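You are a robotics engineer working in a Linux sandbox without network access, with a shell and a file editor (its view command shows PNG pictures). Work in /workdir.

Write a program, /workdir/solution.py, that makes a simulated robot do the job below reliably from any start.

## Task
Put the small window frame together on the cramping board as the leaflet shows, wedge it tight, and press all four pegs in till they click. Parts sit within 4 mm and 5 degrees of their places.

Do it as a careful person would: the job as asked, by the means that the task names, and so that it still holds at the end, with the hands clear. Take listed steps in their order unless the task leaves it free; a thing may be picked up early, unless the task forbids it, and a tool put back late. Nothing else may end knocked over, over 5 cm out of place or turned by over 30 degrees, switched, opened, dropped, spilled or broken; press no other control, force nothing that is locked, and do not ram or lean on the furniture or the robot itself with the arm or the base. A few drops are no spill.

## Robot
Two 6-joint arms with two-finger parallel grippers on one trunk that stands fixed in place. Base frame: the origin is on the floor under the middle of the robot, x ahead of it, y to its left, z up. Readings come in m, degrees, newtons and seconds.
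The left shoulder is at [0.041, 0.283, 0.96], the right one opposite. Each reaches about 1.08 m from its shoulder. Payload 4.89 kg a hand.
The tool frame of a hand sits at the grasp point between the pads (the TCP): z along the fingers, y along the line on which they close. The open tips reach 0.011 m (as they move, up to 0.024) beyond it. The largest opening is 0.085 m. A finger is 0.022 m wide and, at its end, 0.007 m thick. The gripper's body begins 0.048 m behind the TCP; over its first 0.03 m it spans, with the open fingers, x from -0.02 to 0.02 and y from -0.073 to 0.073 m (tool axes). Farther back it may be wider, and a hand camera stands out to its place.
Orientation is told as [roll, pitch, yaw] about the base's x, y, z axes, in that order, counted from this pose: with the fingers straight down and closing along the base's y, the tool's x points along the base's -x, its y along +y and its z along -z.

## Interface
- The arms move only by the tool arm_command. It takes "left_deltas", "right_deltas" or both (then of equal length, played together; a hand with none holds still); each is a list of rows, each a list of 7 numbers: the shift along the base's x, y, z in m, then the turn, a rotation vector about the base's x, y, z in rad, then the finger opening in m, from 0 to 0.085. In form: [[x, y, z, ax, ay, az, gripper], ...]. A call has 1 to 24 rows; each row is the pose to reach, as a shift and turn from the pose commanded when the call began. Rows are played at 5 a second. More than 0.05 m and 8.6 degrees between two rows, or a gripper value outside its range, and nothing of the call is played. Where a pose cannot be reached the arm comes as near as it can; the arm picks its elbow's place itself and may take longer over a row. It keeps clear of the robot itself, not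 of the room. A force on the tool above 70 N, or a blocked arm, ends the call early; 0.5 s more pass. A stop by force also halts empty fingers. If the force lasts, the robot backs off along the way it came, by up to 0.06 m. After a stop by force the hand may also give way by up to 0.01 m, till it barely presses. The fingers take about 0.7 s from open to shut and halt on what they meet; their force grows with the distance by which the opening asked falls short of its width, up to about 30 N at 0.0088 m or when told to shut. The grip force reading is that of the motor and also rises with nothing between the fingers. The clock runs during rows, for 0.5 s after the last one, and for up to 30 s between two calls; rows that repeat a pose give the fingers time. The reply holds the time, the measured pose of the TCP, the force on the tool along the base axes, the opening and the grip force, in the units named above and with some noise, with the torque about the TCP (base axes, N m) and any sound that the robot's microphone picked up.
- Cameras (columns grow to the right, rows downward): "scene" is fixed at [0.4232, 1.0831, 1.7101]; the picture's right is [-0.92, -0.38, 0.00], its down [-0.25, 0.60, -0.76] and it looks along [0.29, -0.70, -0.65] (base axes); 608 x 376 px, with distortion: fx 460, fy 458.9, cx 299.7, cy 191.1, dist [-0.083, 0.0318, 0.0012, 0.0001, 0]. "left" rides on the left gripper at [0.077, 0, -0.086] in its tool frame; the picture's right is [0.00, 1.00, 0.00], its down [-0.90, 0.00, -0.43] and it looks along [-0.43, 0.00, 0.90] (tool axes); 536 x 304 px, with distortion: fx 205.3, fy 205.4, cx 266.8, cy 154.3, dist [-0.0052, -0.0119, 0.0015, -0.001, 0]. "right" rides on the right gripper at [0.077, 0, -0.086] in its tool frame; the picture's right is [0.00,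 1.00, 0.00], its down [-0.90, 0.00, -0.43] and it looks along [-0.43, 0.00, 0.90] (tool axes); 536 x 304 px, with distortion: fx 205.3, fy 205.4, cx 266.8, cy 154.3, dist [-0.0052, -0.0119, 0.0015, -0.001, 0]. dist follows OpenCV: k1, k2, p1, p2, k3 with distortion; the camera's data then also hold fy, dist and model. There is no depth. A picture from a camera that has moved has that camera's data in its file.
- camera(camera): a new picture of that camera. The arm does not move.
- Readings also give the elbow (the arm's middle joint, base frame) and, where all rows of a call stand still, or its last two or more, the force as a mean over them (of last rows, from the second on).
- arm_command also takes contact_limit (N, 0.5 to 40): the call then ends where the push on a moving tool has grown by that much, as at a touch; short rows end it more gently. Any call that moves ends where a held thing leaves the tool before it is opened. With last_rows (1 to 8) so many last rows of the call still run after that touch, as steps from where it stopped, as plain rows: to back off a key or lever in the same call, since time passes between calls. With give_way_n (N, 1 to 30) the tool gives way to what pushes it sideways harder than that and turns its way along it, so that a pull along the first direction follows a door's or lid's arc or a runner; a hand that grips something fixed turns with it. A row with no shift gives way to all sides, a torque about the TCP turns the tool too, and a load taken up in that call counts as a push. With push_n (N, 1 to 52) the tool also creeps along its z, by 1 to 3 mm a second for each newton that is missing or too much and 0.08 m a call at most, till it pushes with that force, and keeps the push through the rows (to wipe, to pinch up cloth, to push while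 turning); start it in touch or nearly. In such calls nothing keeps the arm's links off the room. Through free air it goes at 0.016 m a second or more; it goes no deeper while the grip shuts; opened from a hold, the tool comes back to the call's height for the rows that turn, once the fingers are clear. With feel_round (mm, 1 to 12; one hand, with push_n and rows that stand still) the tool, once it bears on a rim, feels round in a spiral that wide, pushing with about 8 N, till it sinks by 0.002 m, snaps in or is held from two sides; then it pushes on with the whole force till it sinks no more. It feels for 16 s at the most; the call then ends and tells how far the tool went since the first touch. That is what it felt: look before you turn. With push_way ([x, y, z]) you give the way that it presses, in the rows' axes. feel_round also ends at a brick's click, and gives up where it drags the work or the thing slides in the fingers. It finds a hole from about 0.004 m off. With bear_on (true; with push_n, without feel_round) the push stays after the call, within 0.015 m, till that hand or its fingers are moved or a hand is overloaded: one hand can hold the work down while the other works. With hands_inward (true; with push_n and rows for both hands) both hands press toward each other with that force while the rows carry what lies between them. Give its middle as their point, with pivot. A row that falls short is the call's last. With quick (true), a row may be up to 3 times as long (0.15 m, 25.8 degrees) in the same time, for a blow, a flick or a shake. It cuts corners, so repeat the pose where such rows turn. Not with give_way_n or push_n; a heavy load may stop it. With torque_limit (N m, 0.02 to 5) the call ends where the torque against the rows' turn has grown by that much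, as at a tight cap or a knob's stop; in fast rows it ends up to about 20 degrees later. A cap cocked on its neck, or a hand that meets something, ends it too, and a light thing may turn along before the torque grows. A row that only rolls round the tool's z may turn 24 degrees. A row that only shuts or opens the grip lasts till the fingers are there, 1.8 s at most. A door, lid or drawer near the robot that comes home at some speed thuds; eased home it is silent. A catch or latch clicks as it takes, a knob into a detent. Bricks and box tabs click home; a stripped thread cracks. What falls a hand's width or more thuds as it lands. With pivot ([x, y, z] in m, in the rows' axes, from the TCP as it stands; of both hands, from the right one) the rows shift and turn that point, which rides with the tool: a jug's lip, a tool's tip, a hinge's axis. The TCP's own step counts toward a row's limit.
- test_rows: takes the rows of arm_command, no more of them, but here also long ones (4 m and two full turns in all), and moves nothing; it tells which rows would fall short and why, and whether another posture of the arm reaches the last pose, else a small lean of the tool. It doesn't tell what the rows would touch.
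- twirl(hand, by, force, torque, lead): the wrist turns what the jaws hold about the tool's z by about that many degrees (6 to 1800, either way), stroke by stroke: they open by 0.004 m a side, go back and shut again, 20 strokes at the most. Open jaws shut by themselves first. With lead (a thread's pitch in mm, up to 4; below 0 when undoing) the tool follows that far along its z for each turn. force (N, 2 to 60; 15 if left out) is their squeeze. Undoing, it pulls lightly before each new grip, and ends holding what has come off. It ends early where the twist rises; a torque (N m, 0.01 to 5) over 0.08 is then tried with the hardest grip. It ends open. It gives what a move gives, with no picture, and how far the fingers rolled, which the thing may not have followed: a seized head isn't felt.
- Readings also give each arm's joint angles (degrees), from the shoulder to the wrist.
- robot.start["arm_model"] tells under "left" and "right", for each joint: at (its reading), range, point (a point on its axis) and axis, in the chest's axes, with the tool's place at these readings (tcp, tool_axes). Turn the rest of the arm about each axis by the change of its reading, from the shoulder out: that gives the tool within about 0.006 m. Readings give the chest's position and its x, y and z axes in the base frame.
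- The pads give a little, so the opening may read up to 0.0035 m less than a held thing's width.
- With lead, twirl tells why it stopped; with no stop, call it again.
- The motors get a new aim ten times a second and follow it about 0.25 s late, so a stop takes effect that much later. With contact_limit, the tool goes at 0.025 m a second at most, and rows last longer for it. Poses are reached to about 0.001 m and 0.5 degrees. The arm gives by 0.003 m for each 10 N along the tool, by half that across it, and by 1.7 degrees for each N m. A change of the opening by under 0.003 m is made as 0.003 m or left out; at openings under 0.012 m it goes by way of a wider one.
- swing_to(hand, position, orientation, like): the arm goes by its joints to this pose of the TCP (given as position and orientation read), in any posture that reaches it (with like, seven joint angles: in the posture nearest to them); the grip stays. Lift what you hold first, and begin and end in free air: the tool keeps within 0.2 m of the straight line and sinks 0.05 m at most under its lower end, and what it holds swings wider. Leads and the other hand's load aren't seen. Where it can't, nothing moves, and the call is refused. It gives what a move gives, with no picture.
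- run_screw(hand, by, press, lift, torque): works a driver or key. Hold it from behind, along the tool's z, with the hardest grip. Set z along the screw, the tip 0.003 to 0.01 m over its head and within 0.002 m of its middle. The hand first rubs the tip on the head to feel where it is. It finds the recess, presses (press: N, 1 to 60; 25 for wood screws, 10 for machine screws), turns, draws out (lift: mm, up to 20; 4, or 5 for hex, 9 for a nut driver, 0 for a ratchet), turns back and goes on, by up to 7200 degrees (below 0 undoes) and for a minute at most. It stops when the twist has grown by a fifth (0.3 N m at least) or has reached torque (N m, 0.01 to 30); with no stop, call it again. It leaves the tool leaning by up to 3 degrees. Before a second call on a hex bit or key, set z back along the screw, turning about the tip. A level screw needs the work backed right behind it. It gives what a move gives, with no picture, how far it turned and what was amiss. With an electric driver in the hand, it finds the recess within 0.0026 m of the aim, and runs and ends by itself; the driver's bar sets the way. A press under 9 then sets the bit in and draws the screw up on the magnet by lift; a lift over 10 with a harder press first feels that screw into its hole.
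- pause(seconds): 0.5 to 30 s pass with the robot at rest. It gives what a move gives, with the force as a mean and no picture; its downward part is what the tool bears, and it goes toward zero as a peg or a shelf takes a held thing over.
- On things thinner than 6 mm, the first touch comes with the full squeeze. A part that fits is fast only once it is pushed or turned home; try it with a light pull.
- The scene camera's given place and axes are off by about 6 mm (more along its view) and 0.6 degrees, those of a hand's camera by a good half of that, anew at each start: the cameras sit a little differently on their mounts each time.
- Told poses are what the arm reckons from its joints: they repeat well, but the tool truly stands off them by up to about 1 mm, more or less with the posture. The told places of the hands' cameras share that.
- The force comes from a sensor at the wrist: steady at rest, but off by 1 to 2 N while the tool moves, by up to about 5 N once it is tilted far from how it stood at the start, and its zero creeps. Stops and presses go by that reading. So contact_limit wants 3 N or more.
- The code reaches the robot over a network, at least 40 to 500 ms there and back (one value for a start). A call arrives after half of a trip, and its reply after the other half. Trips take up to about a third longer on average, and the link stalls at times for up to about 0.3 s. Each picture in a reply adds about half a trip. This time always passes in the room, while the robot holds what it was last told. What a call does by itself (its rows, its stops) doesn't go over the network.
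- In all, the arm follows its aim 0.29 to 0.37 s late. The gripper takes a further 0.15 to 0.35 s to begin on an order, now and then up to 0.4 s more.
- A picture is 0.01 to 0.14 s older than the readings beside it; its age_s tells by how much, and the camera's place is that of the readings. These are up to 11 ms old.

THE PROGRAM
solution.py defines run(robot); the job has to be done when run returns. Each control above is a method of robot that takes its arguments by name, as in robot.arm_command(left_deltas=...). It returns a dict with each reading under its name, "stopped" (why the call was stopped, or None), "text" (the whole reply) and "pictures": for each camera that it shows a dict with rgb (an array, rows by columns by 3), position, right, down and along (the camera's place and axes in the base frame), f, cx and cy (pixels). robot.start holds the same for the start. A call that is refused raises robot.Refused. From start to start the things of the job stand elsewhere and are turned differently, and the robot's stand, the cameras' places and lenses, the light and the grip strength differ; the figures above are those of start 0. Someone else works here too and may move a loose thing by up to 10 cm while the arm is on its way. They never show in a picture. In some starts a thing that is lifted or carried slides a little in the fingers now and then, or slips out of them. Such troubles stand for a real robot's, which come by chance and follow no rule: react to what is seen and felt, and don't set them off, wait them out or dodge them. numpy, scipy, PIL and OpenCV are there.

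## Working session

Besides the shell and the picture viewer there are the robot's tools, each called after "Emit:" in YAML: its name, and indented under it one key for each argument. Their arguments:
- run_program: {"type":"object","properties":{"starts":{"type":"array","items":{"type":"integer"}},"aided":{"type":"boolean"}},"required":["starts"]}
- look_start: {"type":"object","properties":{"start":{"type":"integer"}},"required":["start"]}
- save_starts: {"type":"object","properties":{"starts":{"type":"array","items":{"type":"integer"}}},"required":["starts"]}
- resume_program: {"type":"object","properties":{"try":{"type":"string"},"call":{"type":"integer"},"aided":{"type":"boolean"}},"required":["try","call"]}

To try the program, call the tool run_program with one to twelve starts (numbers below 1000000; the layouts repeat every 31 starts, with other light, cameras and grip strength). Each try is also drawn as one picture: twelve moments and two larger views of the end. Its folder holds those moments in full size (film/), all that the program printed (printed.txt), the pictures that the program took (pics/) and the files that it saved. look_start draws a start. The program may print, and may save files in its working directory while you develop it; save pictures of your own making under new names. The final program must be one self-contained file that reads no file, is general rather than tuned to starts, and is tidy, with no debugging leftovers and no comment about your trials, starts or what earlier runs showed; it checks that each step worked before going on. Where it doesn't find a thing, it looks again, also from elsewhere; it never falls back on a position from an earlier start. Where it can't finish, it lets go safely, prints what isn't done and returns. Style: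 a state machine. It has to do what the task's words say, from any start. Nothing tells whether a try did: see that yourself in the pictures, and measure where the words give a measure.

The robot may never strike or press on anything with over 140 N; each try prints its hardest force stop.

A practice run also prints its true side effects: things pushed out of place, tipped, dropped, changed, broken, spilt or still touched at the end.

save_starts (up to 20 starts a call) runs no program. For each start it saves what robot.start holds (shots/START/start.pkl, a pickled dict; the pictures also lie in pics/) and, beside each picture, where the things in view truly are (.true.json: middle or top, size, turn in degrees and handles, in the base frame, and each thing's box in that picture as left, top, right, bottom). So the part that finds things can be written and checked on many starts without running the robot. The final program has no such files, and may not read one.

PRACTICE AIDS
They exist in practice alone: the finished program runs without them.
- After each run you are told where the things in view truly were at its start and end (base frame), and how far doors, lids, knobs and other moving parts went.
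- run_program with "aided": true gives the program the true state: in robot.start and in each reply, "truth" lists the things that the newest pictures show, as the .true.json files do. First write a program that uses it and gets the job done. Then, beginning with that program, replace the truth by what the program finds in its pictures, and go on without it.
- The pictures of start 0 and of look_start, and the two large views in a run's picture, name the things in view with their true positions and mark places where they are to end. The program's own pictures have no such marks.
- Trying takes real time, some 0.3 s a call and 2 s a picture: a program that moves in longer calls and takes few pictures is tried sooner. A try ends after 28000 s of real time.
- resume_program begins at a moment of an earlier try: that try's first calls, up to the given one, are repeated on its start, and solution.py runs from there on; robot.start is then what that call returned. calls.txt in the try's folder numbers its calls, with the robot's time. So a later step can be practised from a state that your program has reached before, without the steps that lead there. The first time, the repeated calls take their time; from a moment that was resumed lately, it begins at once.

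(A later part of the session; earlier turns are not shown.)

```bash
cd /workdir; cat src/10_geometry.py src/20_shapes.py
```

```text
"""Builds the small window frame on the cramping board, wedges it and presses its pegs home.

The hand cameras are calibrated on the board, the parts are found by fitting their edges, and
every grip, push and route is checked against a box model of the arms and the bench. Lengths
are in metres, angles in degrees. A tool pose is (x, y, z, yaw, tilt, roll).
"""
import itertools

import cv2
import numpy as np
from numpy.linalg import inv, norm
from scipy import ndimage
from scipy.optimize import linprog
from scipy.spatial.transform import Rotation

BENCH_Z = 0.740
BOARD_Z = 0.762
UP = np.array([0.0, 0.0, 1.0])
CUBE = np.array(list(itertools.product((-1.0, 1.0), repeat=3)))
FINGERS_DOWN = np.diag([-1.0, 1.0, -1.0])


class Trouble(Exception):
    """A step went wrong in a way that a fresh look and another try may put right."""


# ---------------------------------------------------------------- geometry

def frame(x=0.0, y=0.0, z=0.0, yaw=0.0, pitch=0.0, roll=0.0):
    result = np.eye(4)
    result[:3, :3] = Rotation.from_euler("xyz", [roll, pitch, yaw], degrees=True).as_matrix()
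    result[:3, 3] = x, y, z
    return result


def nudge(change):
    """The frame for a small shift and a rotation vector in degrees."""
    result = np.eye(4)
    result[:3, :3] = cv2.Rodrigues(np.radians(change[3:]))[0]
    result[:3, 3] = change[:3]
    return result


def carry(transform, points):
    return np.asarray(points) @ transform[:3, :3].T + transform[:3, 3]


def unit(vectors):
    return vectors / np.maximum(norm(vectors, axis=-1, keepdims=True), 1e-9)


def wrap(angle):
    return (angle + 180.0) % 360.0 - 180.0


def heading(vector):
    return np.degrees(np.arctan2(vector[..., 1], vector[..., 0]))


def ramp(value, low, high):
    return np.clip((value - low) / (high - low), 0.0, 1.0)


def combinations(*choices):
    """One column for each list of choices, running through all their combinations."""
    return [grid.ravel() for grid in np.meshgrid(*choices, indexing="ij")]


def tool_frames(poses):
    poses = np.asarray(poses, float)
    flat = poses.reshape(-1, 6)
    frames = np.tile(np.eye(4), (len(flat), 1, 1))
    if len(flat):
        turns = Rotation.from_euler("ZXY", flat[:, [3, 5, 4]] * [1, 1, -1], degrees=True)
        frames[:, :3, :3] = turns.as_matrix() @ FINGERS_DOWN
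        frames[:, :3, 3] = flat[:, :3]
    return frames.reshape(poses.shape[:-1] + (4, 4))


def tool_poses(frames):
    """Yaw and roll are those of the closing line, and tilt leans the fingers about that line."""
    closing = frames[..., :3, 1]
    yaw = wrap(heading(closing) - 90.0)
    roll = np.degrees(np.arcsin(np.clip(closing[..., 2], -1.0, 1.0)))
    tilt = np.degrees(np.arctan2(-frames[..., 2, 0], -frames[..., 2, 2]))
    return np.concatenate([frames[..., :3, 3], np.stack([yaw, tilt, roll], -1)], -1)


def shifted(pose, shift):
    return np.asarray(pose) + np.r_[shift, 0.0, 0.0, 0.0]


def box(x0, x1, y0, y1, z0, z1):
    """A box, as the map that stretches the cube from -1 to 1 over it."""
    result = np.diag([abs(x1 - x0) / 2, abs(y1 - y0) / 2, abs(z1 - z0) / 2, 1.0])
    result[:3, 3] = (x0 + x1) / 2, (y0 + y1) / 2, (z0 + z1) / 2
    return result


def beams(starts, ends, side, radius):
    """Square boxes round the lines from starts to ends."""
    half = (ends - starts) / 2
    boxes = np.tile(np.eye(4), (len(starts), 1, 1))
    boxes[:, :3] = np.stack([half, side * radius, np.cross(unit(half), side) * radius, starts + half], -1)
    return boxes


def clearance(boxes, obstacles, enough=0.03):
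    """The least gap between each row of boxes and the obstacles, by separating axes."""
    least = np.full(boxes.shape[:-2], enough)
    spans, middles = boxes[..., :3, :3], boxes[..., :3, 3]
    for obstacle in obstacles:
        half = norm(obstacle[:3, :3], axis=0)
        axes = (obstacle[:3, :3] / half).T
        offset = middles - obstacle[:3, 3]
        gap = (abs(offset @ axes.T) - half - abs(axes @ spans).sum(-1)).max(-1)
        near = gap < least
        if near.any():
            own = unit(spans[near].transpose(0, 2, 1))
            tests = np.concatenate([own, unit(np.cross(own[:, :, None], axes).reshape(-1, 9, 3))], 1)
            apart = (abs(tests @ offset[near][:, :, None])[..., 0] - abs(tests @ spans[near]).sum(-1)
                     - abs(tests @ obstacle[:3, :3]).sum(-1))
            least[near] = np.minimum(least[near], np.maximum(gap[near], apart.max(-1)))
    return least.min(-1)


# ---------------------------------------------------------------- shapes

def oblong(x0, x1, y0, y1):
    return [(x0, y0), (x1, y0), (x1, y1), (x0, y1)]


def circle(x, y, radius, sides=16):
    turn = np.linspace(0.0, 2 * np.pi, sides, endpoint=False)
    return np.c_[x + radius * np.cos(turn), y + radius * np.sin(turn)]


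def level(outline, z):
    return np.c_[outline, np.full(len(outline), z)]


def prism(outline, z0, z1):
    return level(outline, z0), level(outline, z1)


def turned(x0, radius0, x1, radius1):
    """A cylinder or a blunt cone along x."""
    return tuple(np.roll(level(circle(0.0, 0.0, radius, 24), x), 1, axis=1)
                 for x, radius in ((x0, radius0), (x1, radius1)))


class Shape:
    """Convex solids, each spanned between two outlines, and the rims of holes in their faces."""

    def __init__(self, name, solids, rims=(), spacing=0.004, boxes=None):
        self.name = name
        self.corners = [np.vstack(solid) for solid in solids]
        self.size = np.ptp(np.vstack(self.corners), axis=0)
        self.boxes = np.array(boxes or [box(*np.c_[c.min(0), c.max(0)].ravel()) for c in self.corners])
        self.planes = []
        edges, skin = [], []
        for low, high in solids:
            middle = (low.mean(0) + high.mean(0)) / 2
            sides = unit(np.cross(np.roll(low, -1, 0) - low, high - low))
            sides *= np.sign(((low - middle) * sides).sum(1))[:, None]
            top = unit(high.mean(0) - middle)
            normals, anchors = np.vstack([sides, top, -top]), np.vstack([low, high[0], low[0]])
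            self.planes.append(np.c_[normals, -(normals * anchors).sum(1)])
            for i in range(len(low)):
                edges += [(low[i - 1], low[i], sides[i - 1], -top, 0), (high[i - 1], high[i], sides[i - 1], top, 0),
                          (low[i], high[i], sides[i - 1], sides[i], 1 if len(low) > 8 else 0)]
            skin += [middle + 0.6 * (share * low + (1 - share) * high - middle) for share in (0.0, 0.5, 1.0)]
        for rim, normal in rims:
            edges += [(rim[i - 1], rim[i], normal, normal, 2) for i in range(len(rim))]
        samples = []
        for start, end, one, other, style in edges:
            count = max(1, round(norm(end - start) / spacing))
            samples += [np.r_[start + (end - start) * (i + 0.5) / count, unit(end - start), one, other, style]
                        for i in range(count)]
        self.points, self.tangents, self.one, self.other, style = np.split(np.array(samples), [3, 6, 9, 12], 1)
        self.is_smooth, self.is_rim = style[:, 0] == 1, style[:, 0] == 2
        self.is_crosswise = self.is_rim | (abs(self.tangents[:, 0]) < 0.9)
        self.inside = np.vstack(skin)

    def edges_seen_from(self, eye):
        sight = unit(eye - self.points)
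        one, other = (sight * self.one).sum(1), (sight * self.other).sum(1)
        facing = np.where(self.is_smooth, one * other < 0, np.maximum(one, other) > 0.25 * self.is_rim)
        return np.flatnonzero(facing & (abs((sight * self.tangents).sum(1)) < 0.95))


def holes(places, radius, z):
    return [(level(circle(x, y, radius), z), UP) for x, y in places]


def mortise(x):
    return level(oblong(x - 0.0155, x + 0.0155, -0.0055, 0.0055), 0.02)[:, [0, 2, 1]], np.array([0.0, 1.0, 0.0])


def tenon(way):
    outline = [(0.055, -0.015), (0.079, -0.015), (0.085, -0.012), (0.085, 0.012), (0.079, 0.015), (0.055, 0.015)]
    return prism(np.array(outline) * way, -0.005, 0.005)


DOG_HOLES = [(-0.0975, 0.085), (-0.0975, -0.085)]
STILE_HOLES = [(0.095, 0.005), (-0.095, 0.005)]
BLOCK_HOLES = [(x, -0.024) for x in (-0.066, -0.022, 0.022, 0.066)]

BOARD = Shape("board",
              [prism(oblong(-0.15, 0.15, -0.18, 0.18), BENCH_Z - BOARD_Z, 0.0),
               prism(oblong(0.125, 0.15, -0.18, 0.18), 0.0, 0.022), prism(oblong(0.07, 0.125, 0.15, 0.18), 0.0, 0.022)],
              holes(DOG_HOLES, 0.008, 0.0) + holes(itertools.product((-0.135, 0.03), (-0.165, 0.165)), 0.004, 0.0),
              spacing=0.01)
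LEAFLET = Shape("leaflet", [prism(oblong(0.0, 0.305, -0.21, 0.21), -0.002, 0.0)], spacing=0.01)
BLOCK = Shape("peg block", [prism(oblong(-0.09, 0.09, -0.0475, 0.0475), -0.012, 0.012)],
              holes([(-0.04, 0.024), (0.04, 0.024)], 0.008, 0.012))
STILE = Shape("stile", [prism(oblong(-0.15, 0.15, -0.02, 0.02), -0.015, 0.015)],
              holes(STILE_HOLES, 0.005, 0.015) + [mortise(-0.095), mortise(0.095)], spacing=0.006)
RAIL = Shape("rail", [prism(oblong(-0.055, 0.055, -0.022, 0.022), -0.015, 0.015), tenon(1), tenon(-1)],
             holes([(-0.07, 0.0), (0.07, 0.0)], 0.0053, 0.005))
WEDGE = Shape("wedge", [prism([(-0.05, -0.006), (0.05, -0.014), (0.05, 0.014), (-0.05, 0.006)], -0.012, 0.012)],
              spacing=0.003, boxes=[frame(y=0.01 * way, yaw=4.57 * way) @ box(-0.05, 0.05, 0.0, -0.012 * way, -0.012, 0.012)
                                    for way in (1, -1)])
DOG = Shape("dog", [turned(-0.01, 0.012, 0.03, 0.012), turned(-0.027, 0.0077, -0.01, 0.0077),
                    turned(-0.03, 0.0055, -0.027, 0.0077)], spacing=0.0025,
            boxes=[frame(roll=spin) @ box(-0.01, 0.03, -0.012, 0.012, -0.005, 0.005) for spin in (0, 45, 90, 135)]
            + [box(-0.03, -0.01, -0.0077, 0.0077, -0.0077, 0.0077)])
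PEG = Shape("peg", [turned(-0.016, 0.005, 0.025, 0.005), turned(-0.025, 0.0025, -0.016, 0.005)], spacing=0.002)
ROUND, LONG = (DOG, PEG), (STILE, RAIL, WEDGE, BLOCK)


class Thing:
    """A shape at the pose where it was last seen."""

    def __init__(self, shape, pose):
        self.shape, self.pose = shape, pose
        self.is_fast = False

    @property
    def middle(self):
        return self.pose[:3, 3]

    @property
    def axis(self):
        return self.pose[:3, 0]

    @property
    def upright(self):
        return abs(self.axis[2]) > 0.8

    @property
    def on_side(self):
        return self.shape not in ROUND and abs(self.pose[2, 1]) > abs(self.pose[2, 2])

    @property
    def boxes(self):
        return self.pose @ self.shape.boxes

    @property
    def corners(self):
        return carry(self.pose, np.vstack(self.shape.corners))

    def hides(self, points, eye):
        """Which of the points lie behind or in this thing, as seen from the eye."""
        back = inv(self.pose)
        points, eye = carry(back, points), carry(back, eye)
        hidden = np.zeros(len(points), bool)
        for planes in self.shape.planes:
            here = points @ planes[:, :3].T + planes[:, 3] + 0.0006
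            there = planes[:, :3] @ eye + planes[:, 3] + 0.0006
            share = here / np.where(abs(here - there) < 1e-9, 1e-9, here - there)
            enters = np.where(here > 0, np.where(there < 0, share, 2.0), 0.0).max(1)
            leaves = np.where((here <= 0) & (there > 0), share, 1.0).min(1)
            hidden |= enters < leaves
        return hidden
```

```bash
cd /workdir; cat src/30_hand.py src/40_vision.py
```

```text
# ---------------------------------------------------------------- the robot's shape

OPEN = 0.085
PAD = 0.011                                     # half the width of a finger
LENS = np.array([0.077, 0.0, -0.086])           # the camera, in the tool frame
UPPER_ARM, FOREARM, INBOARD, WRIST_LINK, WRIST_TO_TCP = 0.425, 0.392, 0.134, 0.1, 0.242


def tip_reach(opening):
    """How far the fingertips stand beyond the TCP."""
    return np.sqrt(0.0575 ** 2 - (opening / 2 - 0.0055) ** 2) - 0.033


def gripper_boxes(opening):
    """The tips and the fingers first, then the knuckles, the linkage, the body and the camera."""
    tip, inner = tip_reach(opening), opening / 2
    pieces = [(PAD, inner + 0.0065, tip - 0.007, tip), (PAD, inner + 0.0125, tip - 0.042, tip - 0.007),
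              (0.015, min(inner + 0.04, 0.075), -0.05, tip - 0.04)]
    return np.array([box(-half, half, way * inner, way * outer, z0, z1)
                     for half, outer, z0, z1 in pieces for way in (1, -1)]
                    + [box(-0.022, 0.022, -0.075, 0.075, -0.1, -0.046), box(-0.062, 0.045, -0.045, 0.045, -0.16, -0.08),
                       box(0.04, 0.106, -0.025, 0.025, -0.125, -0.074)])


class Posture:
    """The elbow-up posture of one arm for each of many tool frames."""

    def __init__(self, side, frames):
        self.side, self.frames = side, frames
        self.shoulder = np.array([0.06, 0.42 * side, 0.96])
        self.axis = frames[:, :3, 2]
        self.wrist = frames[:, :3, 3] - WRIST_TO_TCP * self.axis
        out = self.wrist - self.shoulder
        swing = np.arctan2(out[:, 1], out[:, 0]) + side * np.arcsin(INBOARD / np.maximum(norm(out[:, :2], axis=1), 0.2))
        self.ahead = np.c_[np.cos(swing), np.sin(swing), np.zeros(len(swing))]
        self.across = np.cross(UP, self.ahead)
        self.link = unit(np.cross(self.axis, self.across))
        out = out - WRIST_LINK * self.link
        self.run, self.rise = (out * self.ahead).sum(1), out[:, 2]
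        self.stretch = np.hypot(self.run, self.rise)
        self.twist = np.degrees(np.arccos(np.clip(-(frames[:, :3, 0] * self.link).sum(1), -1.0, 1.0)))
        self.in_reach = (self.stretch < 0.811) & (self.stretch > 0.25) & (self.twist < 168.0)

    def boxes(self):
        """The forearm and the three wrist housings, with a margin."""
        stretch = np.minimum(self.stretch, UPPER_ARM + FOREARM)
        lift = np.arctan2(self.rise, self.run) + np.arccos(
            np.clip((UPPER_ARM ** 2 + stretch ** 2 - FOREARM ** 2) / (2 * UPPER_ARM * stretch), -1.0, 1.0))
        elbow = self.shoulder + UPPER_ARM * (np.cos(lift)[:, None] * self.ahead + np.sin(lift)[:, None] * UP)
        inner = self.wrist - WRIST_LINK * self.link
        outward = self.side * self.across
        outer = inner + INBOARD * outward
        return np.stack([beams(elbow, outer, self.across, 0.05),
                         beams(inner, outer + 0.06 * outward, self.link, 0.055),
                         beams(inner - 0.065 * self.link, self.wrist, self.across, 0.055),
                         beams(self.wrist - 0.07 * self.axis, self.wrist + 0.1 * self.axis, self.link, 0.055)], 1)


# ---------------------------------------------------------------- vision

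CELL = 0.002                                    # the size of a cell in the maps of the bench

# How freely a fit may shift and turn a thing.
AT_REST = np.array([0.01, 0.01, 1e-6, 1e-4, 1e-4, 10.0])
ROUGHLY_AT_REST = np.array([0.01, 0.01, 0.003, 0.5, 0.5, 10.0])
LOOSE = np.array([0.01, 0.01, 0.01, 15.0, 15.0, 15.0])
PROPPED = np.array([0.01, 0.01, 0.005, 5.0, 5.0, 10.0])
IN_A_HOLE = np.array([0.0005, 0.0005, 1e-6, 1e-4, 1e-4, 1e-4])
IN_THE_JAWS = np.array([0.002, 0.002, 1e-6, 1e-4, 1e-4, 1.0])
FIXED = np.array([0.001, 0.001, 1e-6, 1e-4, 1e-4, 0.15])
IN_HAND = np.array([0.0002, 0.0002, 0.003, 0.3, 3.0, 1.0])


def lattice(x0, x1, y0, y1, z):
    """The points of a map, with x running along its rows and y down its columns."""
    x, y = np.meshgrid(np.arange(x0, x1, CELL), np.arange(y0, y1, CELL))
    return np.stack([x, y, np.full(x.shape, z)], -1)


def hull(pixels):
    """The convex outline of the pixels, in eighths of a pixel."""
    return cv2.convexHull(np.round(np.clip(pixels, -2000, 2000) * 8).astype(np.int32))


def paint(image, pixels, value, grow=0):
    cv2.fillConvexPoly(image, hull(pixels), value, shift=3)
    cv2.polylines(image, [hull(pixels)], True, value, 2 * grow + 1, shift=3)


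def sample(image, pixels):
    pixels = pixels.astype(np.float32)
    return cv2.remap(image, pixels[..., 0], pixels[..., 1], cv2.INTER_LINEAR)


def camera_frame(picture):
    result = frame(*picture["position"])
    result[:3, :3] = Rotation.from_matrix(np.array([picture["right"], picture["down"], picture["along"]]).T).as_matrix()
    return result


class View:
    """A picture from a hand's camera, placed by that hand's present calibration."""

    def __init__(self, hand, picture, tool, opening):
        self.hand, self.picture, self.tool, self.opening = hand, picture, tool, opening
        self.told = camera_frame(picture)
        red, green, blue = cv2.split(cv2.GaussianBlur(np.asarray(picture["rgb"], np.float32), (0, 0), 0.6) + 6.0)
        self.tone = cv2.merge([(red + green + blue) / 3, 2.0 * (red - green), green - blue])
        self.colour = cv2.GaussianBlur(cv2.merge([np.log(red / green), np.log(green), np.log(green / blue)]), (0, 0), 0.7)
        slope = norm(np.dstack([cv2.Sobel(self.tone, cv2.CV_32F, *way) / 8 for way in ((1, 0), (0, 1))]), axis=2)
        slope /= cv2.blur(self.tone[..., 0], (7, 7)) + 25.0
        self.grain = cv2.medianBlur(np.uint8(np.minimum(1500 * slope, 255)), 41) / np.float32(1500)
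        self.settle()

    def settle(self):
        """Takes over the hand's calibration and blanks out the hand's own fingers."""
        self.camera = self.told @ self.hand.mount
        self.eye = self.camera[:3, 3]
        self.free = np.zeros(self.tone.shape[:2], np.uint8)
        self.free[3:-3, 3:-3] = 1
        for piece in self.tool @ gripper_boxes(self.opening)[:7]:
            paint(self.free, self.project(carry(piece, CUBE)), 0, 2 if self.hand.calibrated else 10)

    def project(self, points, camera=None):
        camera = self.camera if camera is None else camera
        local = (points - camera[:3, 3]) @ camera[:3, :3]
        depth = np.maximum(local[..., 2], 1e-3)
        x, y = local[..., 0] / depth, local[..., 1] / depth
        k1, k2, p1, p2, k3 = self.picture.get("dist", [0.0] * 5)
        r2 = np.minimum(x * x + y * y, 3.0)
        scale = 1 + r2 * (k1 + r2 * (k2 + r2 * k3)) + 2 * np.clip(p1 * y + p2 * x, -0.02, 0.02)
        return np.stack([self.picture["f"] * (x * scale + p2 * r2) + self.picture["cx"],
                         self.picture.get("fy", self.picture["f"]) * (y * scale + p1 * r2) + self.picture["cy"]], -1)

    def steepness(self, thing):
        """The sine of the angle at which the camera looks down on the thing."""
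        return unit(self.eye - thing.middle)[2]

    def can_place(self, thing):
        """Whether the thing is near, and not seen at so flat an angle that its place would be vague."""
        return norm(thing.corners - self.eye, axis=1).min() < 0.33 and (thing.upright or self.steepness(thing) > 0.42)

    def shows(self, points, things):
        """Which points are in the picture and hidden neither by the fingers nor by the things."""
        shown = sample(self.free, self.project(points)[None])[0] > 0 if len(points) else np.zeros(0, bool)
        for thing in things:
            if shown.any():
                shown[shown] = ~thing.hides(points[shown], self.eye)
        return shown

    def colour_of(self, points, things=()):
        """The median redness, log brightness and yellowness at the points, or None if none shows."""
        shown = self.shows(points, things)
        return np.median(sample(self.colour, self.project(points[shown])[None])[0], 0) if shown.any() else None

    def peg_wood(self, points, things):
        """How much the picture has a peg's colour at each point, and whether it could show a new peg there."""
        red, _, yellow = cv2.split(self.colour - self.hand.grey)
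        wood = ramp(yellow, 0.14, 0.24) * ramp(yellow - red, 0.0, 0.07) * ramp(red, 0.02, 0.08)
        free, pixels = self.free.copy(), self.project(points)
        for thing in things:
            if thing.shape in (PEG, WEDGE, LEAFLET):
                paint(free, self.project(thing.corners), 0, 2)
        return sample(wood * free, pixels), sample(free, pixels)

    def level_map(self, points, things):
        """A map of new edges, as doubled angles, and of the redness; also how well each cell is seen."""
        pixels, height = self.project(points), points[0, 0, 2]
        tone = sample(self.tone, pixels)
        across, down = (cv2.Sobel(tone, cv2.CV_32F, *way) / (8 * tone[..., :1] + 200.0) for way in ((1, 0), (0, 1)))
        doubled = np.dstack([(across ** 2 - down ** 2).sum(-1), 2 * (across * down).sum(-1)])
        slope = np.sqrt(norm(doubled, axis=-1))
        strength = ramp(slope, 0.008, 0.04) * slope / (cv2.dilate(slope, np.ones((3, 3))) + 1e-6)
        free = self.free.copy()
        for corners in (carry(thing.pose, corners) for thing in things for corners in thing.shape.corners):
            cv2.polylines(free, [hull(self.project(corners))], True, 0, 3, shift=3)
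            if corners[:, 2].max() > height:
                paint(free, self.project(np.maximum(corners, [-9.0, -9.0, height])), 0)
        return (np.dstack([unit(doubled) * strength[..., None], sample(self.colour, pixels)[..., 0] - self.hand.grey[0]]),
                sample(free, pixels)[..., None] / ((points - self.eye) ** 2).sum(-1, keepdims=True) ** 1.5)

    def visible_edges(self, thing, others):
        index = thing.shape.edges_seen_from(carry(inv(thing.pose), self.eye))
        return index[self.shows(carry(thing.pose, thing.shape.points[index]), [thing, *others])]

    def match(self, thing, index, reach):
        """Seeks the picture's edge across each sampled edge: its normal, place, miss and clarity.

        A lying dog is as grey as the bench, so its edges need not stand out from the grain.
        """
        points = carry(thing.pose, thing.shape.points[index])
        pixels = self.project(points)
        along = unit(self.project(points + 0.001 * thing.shape.tangents[index] @ thing.pose[:3, :3].T) - pixels)
        normals = along[:, ::-1] * [1, -1]
        steps = np.arange(-2 * reach - 1.5, 2 * reach + 1.6, 0.5)
        line = pixels[:, None] + normals[:, None] * steps[:, None]
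        left, middle, right = (sample(self.tone, line + aside * along[:, None]) for aside in (-1.0, 0.0, 1.0))
        profile = (left + middle + right) / 3
        light = profile[..., 0].mean(1, keepdims=True) + 25.0
        slope, aslant = norm(profile[:, 2:] - profile[:, :-2], axis=2) / light, norm(left - right, axis=2)[:, 2:-2] / (2 * light)
        before, here, after = slope[:, :-2], slope[:, 1:-1], slope[:, 2:]
        peaks = (here >= before) & (here > after) & (sample(self.free, line[:, 2:-2]) > 0)
        misses = steps[2:-2] + 0.25 * (before - after) / np.minimum(before + after - 2 * here, -1e-6)
        grain = sample(self.grain, pixels[:, None]) + 0.002
        clarity = peaks * ramp(here, 0.01, 0.03)
        if thing.shape is not DOG or thing.upright:
            clarity = np.minimum(clarity, ramp(here / grain, 1.2, 2.4)) * ramp(aslant / (here + 1e-6), 0.9, 0.45)
        merit = (clarity + 0.1) * peaks * np.minimum(here, 0.12) * np.exp(-0.5 * (misses / reach) ** 2)
        best = np.arange(len(index)), merit.argmax(1)
        miss = np.where(peaks[best], misses[best], 0.0)
        return normals, (normals * pixels).sum(1) + miss, miss, clarity[best]


def solve(misses, weights, spread, change, slack):
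    """Robust least squares for the change that cancels the misses, with a prior of that spread."""
    for _ in range(3):
        now = misses(change)
        slopes = np.stack([(misses(change + step) - now) / 0.01 for step in np.diag(spread) * 0.01], 1)
        trust = weights / (1 + (now / slack) ** 2) / 0.7 ** 2
        curvature = slopes.T @ (slopes * trust[:, None]) + np.eye(len(spread))
        change = change - spread * np.linalg.solve(curvature, slopes.T @ (trust * now) + change / spread)
    return change


def fit(thing, views, others, spread=AT_REST, axes=None, reaches=(4.0, 2.5, 1.5, 1.0)):
    """Moves the thing till its edges lie on those in the views; spread is its freedom along the axes."""
    start = thing.pose
    axes = frame(*thing.middle) if axes is None else axes
    rest, change = inv(axes) @ start, np.zeros(6)
    seen = [(view, view.visible_edges(thing, others)) for view in views]
    seen = [(view, index) for view, index in seen if len(index) >= 6]
    for reach in reaches if seen else ():
        found = [(view, thing.shape.points[index], *view.match(thing, index, reach)) for view, index in seen]

        def misses(trial):
            pose = axes @ nudge(trial) @ rest
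            return np.concatenate([(view.project(carry(pose, points)) * normals).sum(1) - places
                                   for view, points, normals, places, _, _ in found])

        change = solve(misses, np.concatenate([each[-1] for each in found]), spread, change, 0.6 * reach)
        thing.pose = axes @ nudge(change) @ rest


def support(thing, views, others):
    """The share of the thing's visible edges that the views bear out, and how much of it they show.

    The sides of a long thing still match when it has slid along, so its ends and holes have to match
    as well. The dull steel of a dog never stands out all round, so less is asked of it.
    """
    shape, hits, edges, shown = thing.shape, [np.zeros(0)], [np.zeros(0, int)], 0.0
    for view in views:
        index = view.visible_edges(thing, others)
        if len(index) >= 6:
            _, _, miss, clarity = view.match(thing, index, 1.0)
            hits.append(clarity * ramp(abs(miss), 1.8, 1.0))
            edges.append(index)
            shown = max(shown, len(index) / len(shape.edges_seen_from(carry(inv(thing.pose), view.eye))))
    hits, edges = np.concatenate(hits), np.concatenate(edges)
    weights, crosswise = 1.0 + shape.is_rim[edges], shape.is_crosswise[edges]
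    share = (hits @ weights) / max(weights.sum(), 1.0)
    if shape in LONG and crosswise.sum() >= 8:
        share = min(share, hits[crosswise].mean() + 0.17)
    if shape is DOG:
        share = share / 0.8 if thing.upright else (share - 0.2) / 0.7
    return share, shown


def calibrate(hand, views, board, others):
    """Finds how the camera sits on its mount, together with the place of the board."""
    spread = np.array([0.003, 0.003, 0.003, 0.4, 0.4, 0.4, 0.01, 0.01, 1.0])
    start, change = board.pose, np.zeros(9)
    for reach in (5.0, 4.0, 3.0, 2.0, 1.5, 1.0, 1.0):
        seen = [(view, view.visible_edges(board, others)) for view in views]
        found = [(view, BOARD.points[index], *view.match(board, index, reach), 1 + 2 * BOARD.is_rim[index])
                 for view, index in seen if len(index)]

        def misses(trial):
            mount, pose = nudge(trial[:6]), start @ frame(trial[6], trial[7], yaw=trial[8])
            return np.concatenate([(view.project(carry(pose, points), view.told @ mount) * normals).sum(1) - places
                                   for view, points, normals, places, _, _, _ in found])

        change = solve(misses, np.concatenate([each[-2] * each[-1] for each in found]), spread, change, 0.4 * reach)
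        hand.mount, board.pose = nudge(change[:6]), start @ frame(change[6], change[7], yaw=change[8])
        hand.calibrated = reach <= 2.0
        for view in views:
            view.settle()
    top = carry(board.pose, level(np.transpose(combinations(*[np.linspace(-0.1, 0.1, 12)] * 2)), 0.0))
    hand.grey = np.median([colour for colour in (view.colour_of(top, others) for view in views) if colour is not None], 0)
```

```bash
cd /workdir; cat src/50_scene.py src/60_arm.py
```

```text
# ---------------------------------------------------------------- what lies on the bench

STANDING = frame(pitch=-90.0)
LEANING = frame(z=0.005, pitch=-59.6)

# How each shape can rest on a flat top, and the steps in which its turn is sought.
RESTS = {
    STILE: [(frame(z=0.015), np.arange(0, 180, 3))],
    RAIL: [(frame(z=0.015), np.arange(0, 180, 5))],
    BLOCK: [(frame(z=0.012), np.arange(0, 180, 5))],
    WEDGE: [(frame(z=0.012), np.arange(0, 360, 8))],
    DOG: [(frame(z=0.03) @ STANDING, [0]), (frame(z=0.012), np.arange(0, 360, 12))],
}
# How a part that has fallen may lie besides: on its side.
ON_SIDE = {STILE: [(frame(z=0.02, roll=roll), np.arange(0, 180, 3)) for roll in (90.0, -90.0)],
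           RAIL: [(frame(z=0.022, roll=90.0), np.arange(0, 180, 5))],
           WEDGE: [(frame(z=0.01, pitch=-4.57, roll=90.0), np.arange(0, 360, 8))]}
# The range of each shape's redness, counted from that of the grey board.
REDNESS = {STILE: (0.04, 0.7), RAIL: (0.04, 0.7), BLOCK: (-0.07, 0.13),
           WEDGE: (-0.12, 0.25), DOG: (-0.06, 0.1), PEG: (0.0, 0.4)}
# The holes in which a thing may stand: its shape, what they are in, their places, and the height of its middle.
SOCKETS = [(PEG, BLOCK, BLOCK_HOLES, 0.021), (PEG, STILE, STILE_HOLES, 0.015), (DOG, BOARD, DOG_HOLES, 0.01)]
CONTENTS = {STILE: 2, RAIL: 2, BLOCK: 1, PEG: 4, WEDGE: 2, DOG: 2}

# The heights at which things come to lie: on the bench, on the board and on the frame.
LEVELS = (BENCH_Z, BOARD_Z, BOARD_Z + 0.029)
# In the board's frame: the part of the bench that is in reach, the bench top, the post and the work further left.
REACH = np.array([[-0.2, -0.56], [0.48, 0.76]])
BENCH = box(-0.2, 0.49, -0.54, 1.3, -0.2, BENCH_Z - BOARD_Z)
POST = np.array([box(-0.348, -0.317, -0.8, -0.572, -0.5, 0.25), box(-0.328, -0.2, -0.8, -0.626, -0.5, 1.2)])
OTHER_WORK = np.array([box(-0.105, -0.025, 0.67, 0.75, -0.03, 0.15), box(-0.02, 0.5, 0.74, 1.3, -0.03, 0.25)])


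def redness_range(thing):
    """The top of a standing dog mirrors the light, and may look bluer than its side."""
    return (-0.17, 0.13) if thing.shape is DOG and thing.upright else REDNESS[thing.shape]


def outline_from_above(shape, rest):
    """The edge samples that the resting shape shows from straight above, and their directions."""
    index = shape.edges_seen_from(carry(inv(rest), 5 * UP))
    points = carry(rest, shape.points[index])
    shown = ~Thing(shape, rest).hides(points, 5 * UP) & (points[:, 2] > 0.8 * rest[2, 3])
    _, spaced = np.unique(np.round(points[shown, :2] / 0.004), axis=0, return_index=True)
    return points[shown][spaced], shape.tangents[index[shown][spaced]] @ rest[:3, :3].T


def edge_filters(outline, tangents, yaw):
    """The pair of filters that matches the turned outline to a map of doubled angles."""
    half = int(norm(outline[:, :2], axis=1).max() / CELL) + 2
    columns, rows = np.round(carry(frame(yaw=yaw), outline)[:, :2] / CELL).astype(int).T + half
    doubled = 2 * np.radians(heading(tangents) + yaw + 90.0)
    filters = np.zeros((2, 2 * half + 1, 2 * half + 1), np.float32)
    np.add.at(filters, (slice(None), rows, columns), np.array([np.cos(doubled), np.sin(doubled)]) / len(outline))
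    return filters


def board_in(view):
    """The board, found by its pair of dog holes, or None."""
    points = lattice(0.5, 1.1, -0.5, 0.6, BOARD_Z)
    pixels = view.project(points)
    light = sample(view.colour, pixels)[..., 1]
    depth = cv2.morphologyEx(light, cv2.MORPH_BLACKHAT, np.ones((13, 13)))
    depth = cv2.GaussianBlur(np.minimum(depth, 1.0), (0, 0), 2.2) * sample(view.free, pixels)
    peaks = (depth > 0.3) & (depth == cv2.dilate(depth, np.ones((11, 11))))
    spots = points[peaks][np.argsort(-depth[peaks])[:25]]
    best, best_share = None, 0.75
    for left, right in itertools.permutations(spots, 2):
        yaw = wrap(heading(left - right) - 90.0)
        if abs(norm(left - right) - 2 * DOG_HOLES[0][1]) < 0.012 and abs(yaw) < 30.0:
            board = Thing(BOARD, frame(*(left + right) / 2, yaw) @ frame(-DOG_HOLES[0][0]))
            fit(board, [view], [], ROUGHLY_AT_REST, reaches=(2.5, 2.0, 1.5, 1.0))
            share, shown = support(board, [view], [])
            if share > best_share and shown > 0.4:
                best, best_share = Thing(BOARD, frame(*board.middle[:2], BOARD_Z, heading(board.pose[:3, 0]))), share
    return best


def leaflet_in(views, board):
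    """The leaflet that leans behind the board, found by its white margin, or None."""
    rim = np.array([(0.0, y, 0.0) for y in np.linspace(-0.2, 0.2, 12)]
                   + [(x, y, 0.0) for x in np.linspace(0.01, 0.13, 6) for y in (-0.21, 0.21)])
    inward = np.where(rim[:, :1] == 0.0, [0.007, 0.0, 0.0], rim * [0.0, -0.007 / 0.21, 0.0])
    feet = level(np.transpose(combinations(np.arange(0.16, 0.34, 0.007), np.arange(-0.24, 0.24, 0.01))), BENCH_Z - BOARD_Z)
    tried = []
    for yaw in np.arange(-20.0, 21.0, 2.5):
        inner, outer = (carry(board.pose, feet[:, None] + carry(frame(yaw=yaw) @ LEANING, rim + way * inward)) for way in (1, -1))
        score = np.zeros(len(feet))
        for view in views:
            inside, outside = view.project(inner), view.project(outer)
            step = sample(view.colour, inside)[..., 1] - sample(view.colour, outside)[..., 1]
            score += (np.clip(step, -0.6, 0.6) * sample(view.free, inside) * sample(view.free, outside)).sum(1)
        tried.append((score.max(), Thing(LEAFLET, board.pose @ frame(*feet[score.argmax()], yaw) @ LEANING)))
    leaflet = max(tried, key=lambda each: each[0])[1]
    fit(leaflet, views, [board], ROUGHLY_AT_REST)
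    share, _ = support(leaflet, views, [board])
    return leaflet if share > 0.6 else None


def overlap(thing, other):
    if clearance(thing.boxes, other.boxes) > 1e-6:
        return False
    return other.hides(carry(thing.pose, thing.shape.inside), thing.middle + 1e-6).mean() > 0.1


class Scene:
    """The board and the things round it, as far as they have been seen."""

    def __init__(self, board):
        self.board, self.surveyed = board, board.pose
        self.things, self.phantoms, self.lost = [], [], []
        self.last_loss = board.middle

    def all(self, shape):
        return [thing for thing in self.things if thing.shape is shape]

    def others(self, *these):
        return [thing for thing in [self.board, *self.things] if thing not in these]

    def missing(self):
        return [shape for shape, count in CONTENTS.items() if len(self.all(shape)) < count]

    def on_board(self, x=0.0, y=0.0, z=0.0, yaw=0.0):
        return self.board.pose @ frame(x, y, z, yaw)

    def is_in_the_way(self, thing):
        """Whether the thing lies on the board or on another part."""
        return not self.host(thing) and self.floor(carry(thing.pose, thing.shape.points), thing).max() > BENCH_Z

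    def floor(self, points, *except_these):
        """The height of the highest top under each point."""
        boxes = np.vstack([thing.boxes for thing in self.others(*except_these)])
        tops = boxes[:, 2, 3] + abs(boxes[:, 2, :3]).sum(1)
        points = points[..., None, :]
        local = (inv(boxes[:, :3, :3])[..., :2] @ (points - boxes[:, :3, 3])[..., :2, None])[..., 0]
        return np.where((abs(local).max(-1) < 1.0) & (tops < points[..., 2]), tops, BENCH_Z).max(-1)

    def settle(self, thing):
        """Lets the thing down on to what lies under it; tells whether it then lies level."""
        sway = 0.0 if thing.upright else 0.3
        for _ in range(3):
            axes = frame(*thing.middle, heading(thing.axis))
            points = carry(inv(axes) @ thing.pose, thing.shape.points)
            points[:, :2] *= 1.0 - 0.006 / np.ptp(points[:, :2], axis=0)
            points[:, 1] *= thing.shape not in ROUND
            gaps = thing.middle[2] + points[:, 2] - self.floor(carry(axes, points * [1, 1, 0]) + 0.05 * UP, thing)
            rise, pitch, roll = linprog([1.0, 0.0, 0.0], np.c_[-np.ones(len(points)), points[:, 0], -points[:, 1]], gaps,
                                        bounds=[(None, None), (-sway, sway), np.array([-sway, sway]) * (thing.shape not in ROUND)]).x
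            thing.pose = axes @ frame(z=rise, pitch=np.degrees(pitch), roll=np.degrees(roll)) @ inv(axes) @ thing.pose
            if abs(pitch) + abs(roll) < 0.002:
                break
        return thing.upright or abs(thing.axis[2]) < 0.01 and (thing.shape in ROUND or abs(thing.pose[2, :3]).max() > 0.9999)

    def lay(self, thing, views):
        """Fits a loose thing to the views, level or propped up as the things under it allow."""
        others = self.others(thing)
        fit(thing, views, others, AT_REST if self.settle(thing) else PROPPED, reaches=(6.0, 4.0, 2.5))
        seen = thing.pose
        if self.settle(thing):
            fit(thing, views, others, AT_REST, reaches=(2.5, 1.5, 1.0))
        else:
            thing.pose = seen
            fit(thing, views, others, PROPPED)

    def post(self):
        return self.board.pose @ POST

    def obstacles(self, *except_these, post=True):
        return np.vstack([self.board.pose @ np.vstack([[BENCH], OTHER_WORK])] + [self.post()] * post
                         + [thing.boxes for thing in self.others(*except_these)])

    def host(self, thing):
        """The thing in whose hole this one stands, if any."""
        if thing.upright:
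            foot = thing.middle - 0.02 * thing.axis
            return next((other for other in self.others(thing) if other.hides(foot[None], foot + 1e-6)[0]), None)

    def move(self, thing, pose):
        for guest in [other for other in self.things if self.host(other) is thing]:
            guest.pose = pose @ inv(thing.pose) @ guest.pose
        thing.pose = pose

    def forget(self, thing):
        if not thing.is_fast:
            guests = [other for other in self.things if self.host(other) is thing]
            self.things = [other for other in self.things if other is not thing and other not in guests]
            self.lost += [*guests, thing]
            self.last_loss = thing.middle

    def likeness(self, thing, views):
        """How well the views bear out a thing that is not yet known; at least two of them have to show it."""
        others, (low, high) = self.others(), redness_range(thing)
        shares, shown = np.array([support(thing, [view], others) for view in views]).T
        colours = [(view.colour_of(carry(thing.pose, thing.shape.inside), others), view.hand.grey) for view in views]
        redness = [colour[0] - grey[0] for colour, grey in colours if colour is not None]
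        if ((shares > 0.4) & (shown > 0.2)).sum() < 2 or shown.max() < 0.33 or redness and not low < np.median(redness) < high:
            return 0.0
        doubts = sum(other.shape is thing.shape and norm(other.middle - thing.middle) < 0.015 for other in self.phantoms)
        return np.average(shares, weights=shown) - 0.1 * doubts

    def align(self, view):
        """Shifts the scene by the little that this arm, in this posture, sees the board off its place."""
        seen = Thing(BOARD, self.surveyed)
        fit(seen, [view], self.things, FIXED, reaches=(2.0, 1.5, 1.0))
        shift = seen.pose @ inv(self.board.pose)
        for thing in self.others(view.hand.held):
            thing.pose = shift @ thing.pose

    def locate(self, thing, views, widely=False):
        """The thing as the views show it, near where it was last seen."""
        others, spread, steps, trials = self.others(thing), AT_REST, [0.0], []
        if self.host(thing):
            spread = IN_A_HOLE + [0.0, 0.0, 0.003 * any(view.steepness(thing) < 0.92 for view in views), 0.0, 0.0, 0.0]
        elif widely and support(thing, views, others)[1] > 0.45:
            steps += [0.011, -0.011]
        for shift in itertools.product(steps, steps, [0.0]):
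            trial = Thing(thing.shape, frame(*carry(frame(yaw=heading(thing.axis)), shift)) @ thing.pose)
            fit(trial, views, others, spread, reaches=(3.0, 2.0, 1.5, 1.0))
            trials.append((support(trial, views, others)[0] - any(shift) * (0.12 if thing.shape in ROUND else 0.04), trial))
        return max(trials, key=lambda each: each[0])[1]

    def refresh(self, view, *targets):
        """Measures the targets, follows what has moved and forgets what is gone; returns the things it saw."""
        if view.can_place(self.board):
            self.align(view)
        seen = []
        for thing in sorted(self.things, key=lambda each: each.shape in ROUND):
            if thing.shape is LEAFLET or thing is view.hand.held or thing not in self.things or not view.can_place(thing):
                continue
            others, trial = self.others(thing), self.locate(thing, [view], thing in targets and not thing.is_fast)
            share, shown = support(trial, [view], others)
            thing.note = round(float(share), 2), round(shown, 2)
            if share > 0.55 and shown > 0.2:
                if thing in targets or not self.host(thing) and share > support(thing, [view], others)[0] + 0.1:
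                    self.move(thing, trial.pose)
                seen.append(thing)
            elif share < 0.35 and shown > (0.33 if thing.upright else 0.5):
                self.forget(thing)
        return seen

    def recall(self, views):
        """Takes back the lost things that the views show to be about where they were."""
        for thing in reversed(self.lost):
            thing.pose = self.locate(thing, views, True).pose
            thing.note = round(self.likeness(thing, views), 2)
            if thing.shape in self.missing() and self.likeness(thing, views) > (0.55 if self.host(thing) else 0.8):
                self.things.append(thing)
        self.lost = []

    def complete(self, views, spot=None):
        """Seeks what is missing on the whole bench, or round that spot and on top of other things too; returns its finds."""
        known, region, levels = len(self.things), REACH + self.board.middle[:2], LEVELS[:1]
        if spot is not None:
            region, levels = np.clip(spot[:2] + [[-0.22], [0.22]], *region), LEVELS
            views = [view for view in views if norm((view.eye - spot)[:2]) < 0.35]
        for shape in CONTENTS if len(views) > 1 else ():
            if shape in self.missing():
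                self.admit(self.standing(shape, views))
            while shape in self.missing() and self.admit(self.stray_pegs(views, region) if shape is PEG
                                                         else self.lying(shape, views, region, levels)):
                pass
        return self.things[known:]

    def admit(self, candidates):
        """Takes in the likeliest of the candidates, as far as they are missing; tells whether there was any."""
        known = len(self.things)
        for share, thing in sorted(candidates, key=lambda each: -each[0]):
            thing.note = round(float(share), 2)
            rivals = self.all(thing.shape) if self.host(thing) else self.others()
            if share > 0.62 and thing.shape in self.missing() and not any(overlap(thing, other) for other in rivals):
                self.things.append(thing)
        return len(self.things) > known

    def standing(self, shape, views):
        """A thing of that shape in each hole that takes one, with its likeness."""
        for guest, host_shape, places, height in SOCKETS:
            for host, (x, y) in itertools.product(self.others(), places):
                if guest is shape and host.shape is host_shape:
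                    thing = self.locate(Thing(shape, host.pose @ frame(x, y, height) @ STANDING), views)
                    yield self.likeness(thing, views), thing

    def stray_pegs(self, views, region):
        """Pegs at any slant, wherever several views agree on their yellow wood, with their likeness."""
        layers = np.array([lattice(*region.T.ravel(), z) for z in np.arange(BENCH_Z + 0.003, 0.835, 0.003)])
        wood, seen = np.sum([view.peg_wood(np.vstack(layers), self.things) for view in views], 0)
        weights = ((wood / np.maximum(seen, 2.0)) ** 4).reshape(layers.shape[:3])
        lumps, count = ndimage.label(weights > 0.25)
        masses = ndimage.sum(weights, lumps, np.arange(count) + 1)
        for lump in np.argsort(-masses)[:6]:
            points, mass = layers[lumps == lump + 1], weights[lumps == lump + 1]
            if masses[lump] > 30.0:
                axis = np.linalg.eigh(np.cov(points.T, aweights=mass))[1][:, -1]
                for way, slant in itertools.product((axis, -axis), (1.0, 0.0)):
                    thing = Thing(PEG, frame(*np.average(points, 0, mass), heading(way), -slant * np.degrees(np.arcsin(way[2]))))
                    fit(thing, views, self.others(), LOOSE, reaches=(6.0, 4.0, 2.5, 1.5, 1.0))
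                    yield self.likeness(thing, views), thing

    def lying(self, shape, views, region, levels):
        """Things of that shape wherever the views hint at one, with their likeness."""
        rests = RESTS[shape] + ON_SIDE.get(shape, []) * (len(levels) > 1)
        for (rest, yaws), floor in itertools.product(rests, levels):
            for pose in itertools.islice(self.proposals(shape, views, rest, yaws, floor, region), 12):
                for turn in (0,) if shape is RAIL or len(yaws) == 1 else (0, 180):
                    thing = Thing(shape, frame(*pose[:3, 3], turn) @ frame(*-pose[:3, 3]) @ pose)
                    self.lay(thing, views)
                    yield self.likeness(thing, views), thing

    def proposals(self, shape, views, rest, yaws, floor, region):
        """Free places at which the views show the shape's outline, the likeliest first."""
        outline, tangents = outline_from_above(shape, rest)
        points = lattice(*region.T.ravel(), floor + np.median(outline[:, 2]))
        maps = [view.level_map(points, self.others()) for view in views]
        fused = np.float32(sum(layers * weight for layers, weight in maps) / (1.0 + sum(weight for _, weight in maps)))
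        scores = np.array([sum(cv2.filter2D(fused[..., i], -1, kernel)
                               for i, kernel in enumerate(edge_filters(outline, tangents, yaw))) for yaw in yaws])
        redness = cv2.GaussianBlur(fused[..., 2], (0, 0), 1.0)
        least, _ = redness_range(Thing(shape, rest))
        best = scores.max(0) * ramp(redness, least - 0.08, least)
        peaks = np.argwhere((best > 0.1) & (best == cv2.dilate(best, np.ones((7, 7)))))
        for row, column in sorted(peaks, key=lambda cell: -best[tuple(cell)]):
            x, y, _ = points[row, column]
            pose = frame(x, y, floor, yaws[scores[:, row, column].argmax()]) @ rest
            thing = Thing(shape, pose)
            self.settle(thing)
            if abs(thing.middle[2] - pose[2, 3]) < 0.017:
                yield pose


# ---------------------------------------------------------------- one arm

def path_through(corners, step=0.002, turn=0.5):
    legs = [np.array(corners[:1], float)]
    for start, end in zip(corners, corners[1:]):
        count = int(max(norm(end[:3] - start[:3]) / step, abs(end[3:] - start[3:]).sum() / turn)) + 1
        legs.append(np.linspace(start, end, count + 1)[1:])
    return np.vstack(legs)


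class Arm:
    """Commands one arm by absolute poses, and keeps its readings and its camera's calibration."""

    def __init__(self, robot, name):
        self.robot, self.name, self.side = robot, name, 1 if name == "left" else -1
        self.mount, self.calibrated, self.grey = np.eye(4), False, np.zeros(3)
        self.held, self.grasp, self.clicks = None, None, 0
        self.read(robot.start)
        self.aim, self.opening = self.pose, min(self.width, OPEN)
        self.lens = inv(self.tool) @ camera_frame(robot.start["pictures"][name])
        self.home = np.array([0.41, 0.45 if self.side > 0 else -0.37, 0.96, 0.0, 0.0, 0.0])

    def read(self, reply):
        roll, pitch, yaw = reply[self.name + "_orientation"]
        self.tool = frame(*reply[self.name + "_position"], yaw, pitch, roll)
        self.tool[:3, :3] = self.tool[:3, :3] @ FINGERS_DOWN
        self.pose = self.unwound(tool_poses(self.tool))
        self.force = np.array(reply[self.name + "_ft_force"], float)
        self.width = reply[self.name + "_width"]
        heard = [line for line in reply["text"].splitlines() if line.startswith("heard")]
        self.clicks += any("snap" in line or "click" in line for line in heard)
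        if self.held:
            self.held.pose = self.tool @ self.grasp

    def unwound(self, pose):
        """The pose with its yaw counted the way in which the wrist can turn to it."""
        middle = heading(Posture(self.side, tool_frames([pose])).ahead[0])
        return np.r_[pose[:3], middle + wrap(pose[3] - middle), pose[4:]]

    @property
    def parked(self):
        return norm(self.aim[:3] - self.home[:3]) < 0.01

    def within_reach(self, pose, shift):
        """The pose moved by as much of the shift as is in reach."""
        poses = pose + np.outer(np.linspace(0.0, 1.0, 21), np.r_[shift, 0.0, 0.0, 0.0])
        return poses[Posture(self.side, tool_frames(poses[1:])).in_reach.cumprod().sum()]

    def above(self, pose, height=0.84):
        """The pose raised to that height as far as is in reach, square to the line on which the fingers close."""
        way = frame(yaw=pose[3], roll=pose[5])[:3, 2]
        return self.within_reach(pose, max(height - pose[2], 0.0) * way)

    def boxes(self, pose):
        tool = tool_frames(pose)
        return np.vstack([tool @ gripper_boxes(OPEN), Posture(self.side, tool[None]).boxes()[0]])

    def command(self, rows, **options):
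        reply = self.robot.arm_command(**{self.name + "_deltas": [[*map(float, row), self.opening] for row in rows]},
                                       **options)
        self.read(reply)
        fell_short = "out of reach" in reply["text"]
        if reply["stopped"] or fell_short:
            self.aim = self.pose
        if self.held and ("left the tool" in (reply["stopped"] or "") or self.width < self.opening + 0.003):
            raise Trouble(f"the {self.held.shape.name} slipped from the fingers")
        if fell_short:
            raise Trouble("a pose was out of reach")
        return reply["stopped"]

    def follow(self, corners, step=0.04, rest=1, touch=None, **options):
        """Goes through the poses in rows of that step. With touch, tells whether that force stopped it."""
        path = path_through([self.aim, *map(self.unwound, corners)], min(0.002, step / 4))
        frames, at = tool_frames(path), 0
        if touch:
            options["contact_limit"] = touch
        while True:
            turns = Rotation.from_matrix(frames[:, :3, :3] @ frames[at, :3, :3].T).as_rotvec()
            deltas, rows = np.c_[path[:, :3] - path[at, :3], turns], []
            while at < len(path) - 1 and len(rows) < 24 - rest and norm(turns[at]) < 2.6:
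                gone = np.cumsum(norm(np.diff(deltas[at:].reshape(-1, 2, 3), axis=0), axis=2) / [step, 0.14], 0).max(1)
                at += max(1, np.searchsorted(gone, 1.001))
                rows.append(deltas[at])
            arrived = at == len(path) - 1
            stopped = self.command(rows + rows[-1:] * (rest * arrived), **options)
            if stopped and not touch:
                raise Trouble("the arm met something")
            if stopped:
                return True
            self.aim = path[at]
            if arrived:
                return False

    def move(self, pose, **options):
        return self.follow([pose], **options)

    def shift(self, shift, **options):
        return self.move(shifted(self.aim, shift), **options)

    def move_exactly(self, pose):
        """Moves in free air, and makes up for what the arm falls short."""
        for _ in range(3):
            self.move(pose, step=0.02, rest=2)
            error = self.pose - self.aim
            if norm(error[:3]) < 0.0007 and abs(error[3:]).max() < 0.5:
                return
            self.aim = self.pose

    def stroke(self, shift, force):
        """Moves level by the shift while bearing down with that force."""
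        self.shift(shift, step=0.004, push_n=force, push_way=[0.0, 0.0, -1.0])
        self.aim = self.pose

    def set_fingers(self, opening):
        self.opening = float(np.clip(opening, 0.0, OPEN))
        self.command(np.zeros((3, 6)))

    def look(self):
        picture = self.robot.camera(camera=self.name)["pictures"][self.name]
        self.tool = camera_frame(picture) @ inv(self.lens)
        if self.held:
            self.held.pose = self.tool @ self.grasp
        return View(self, picture, self.tool, float(np.clip(self.width, 0.0, OPEN)))
```

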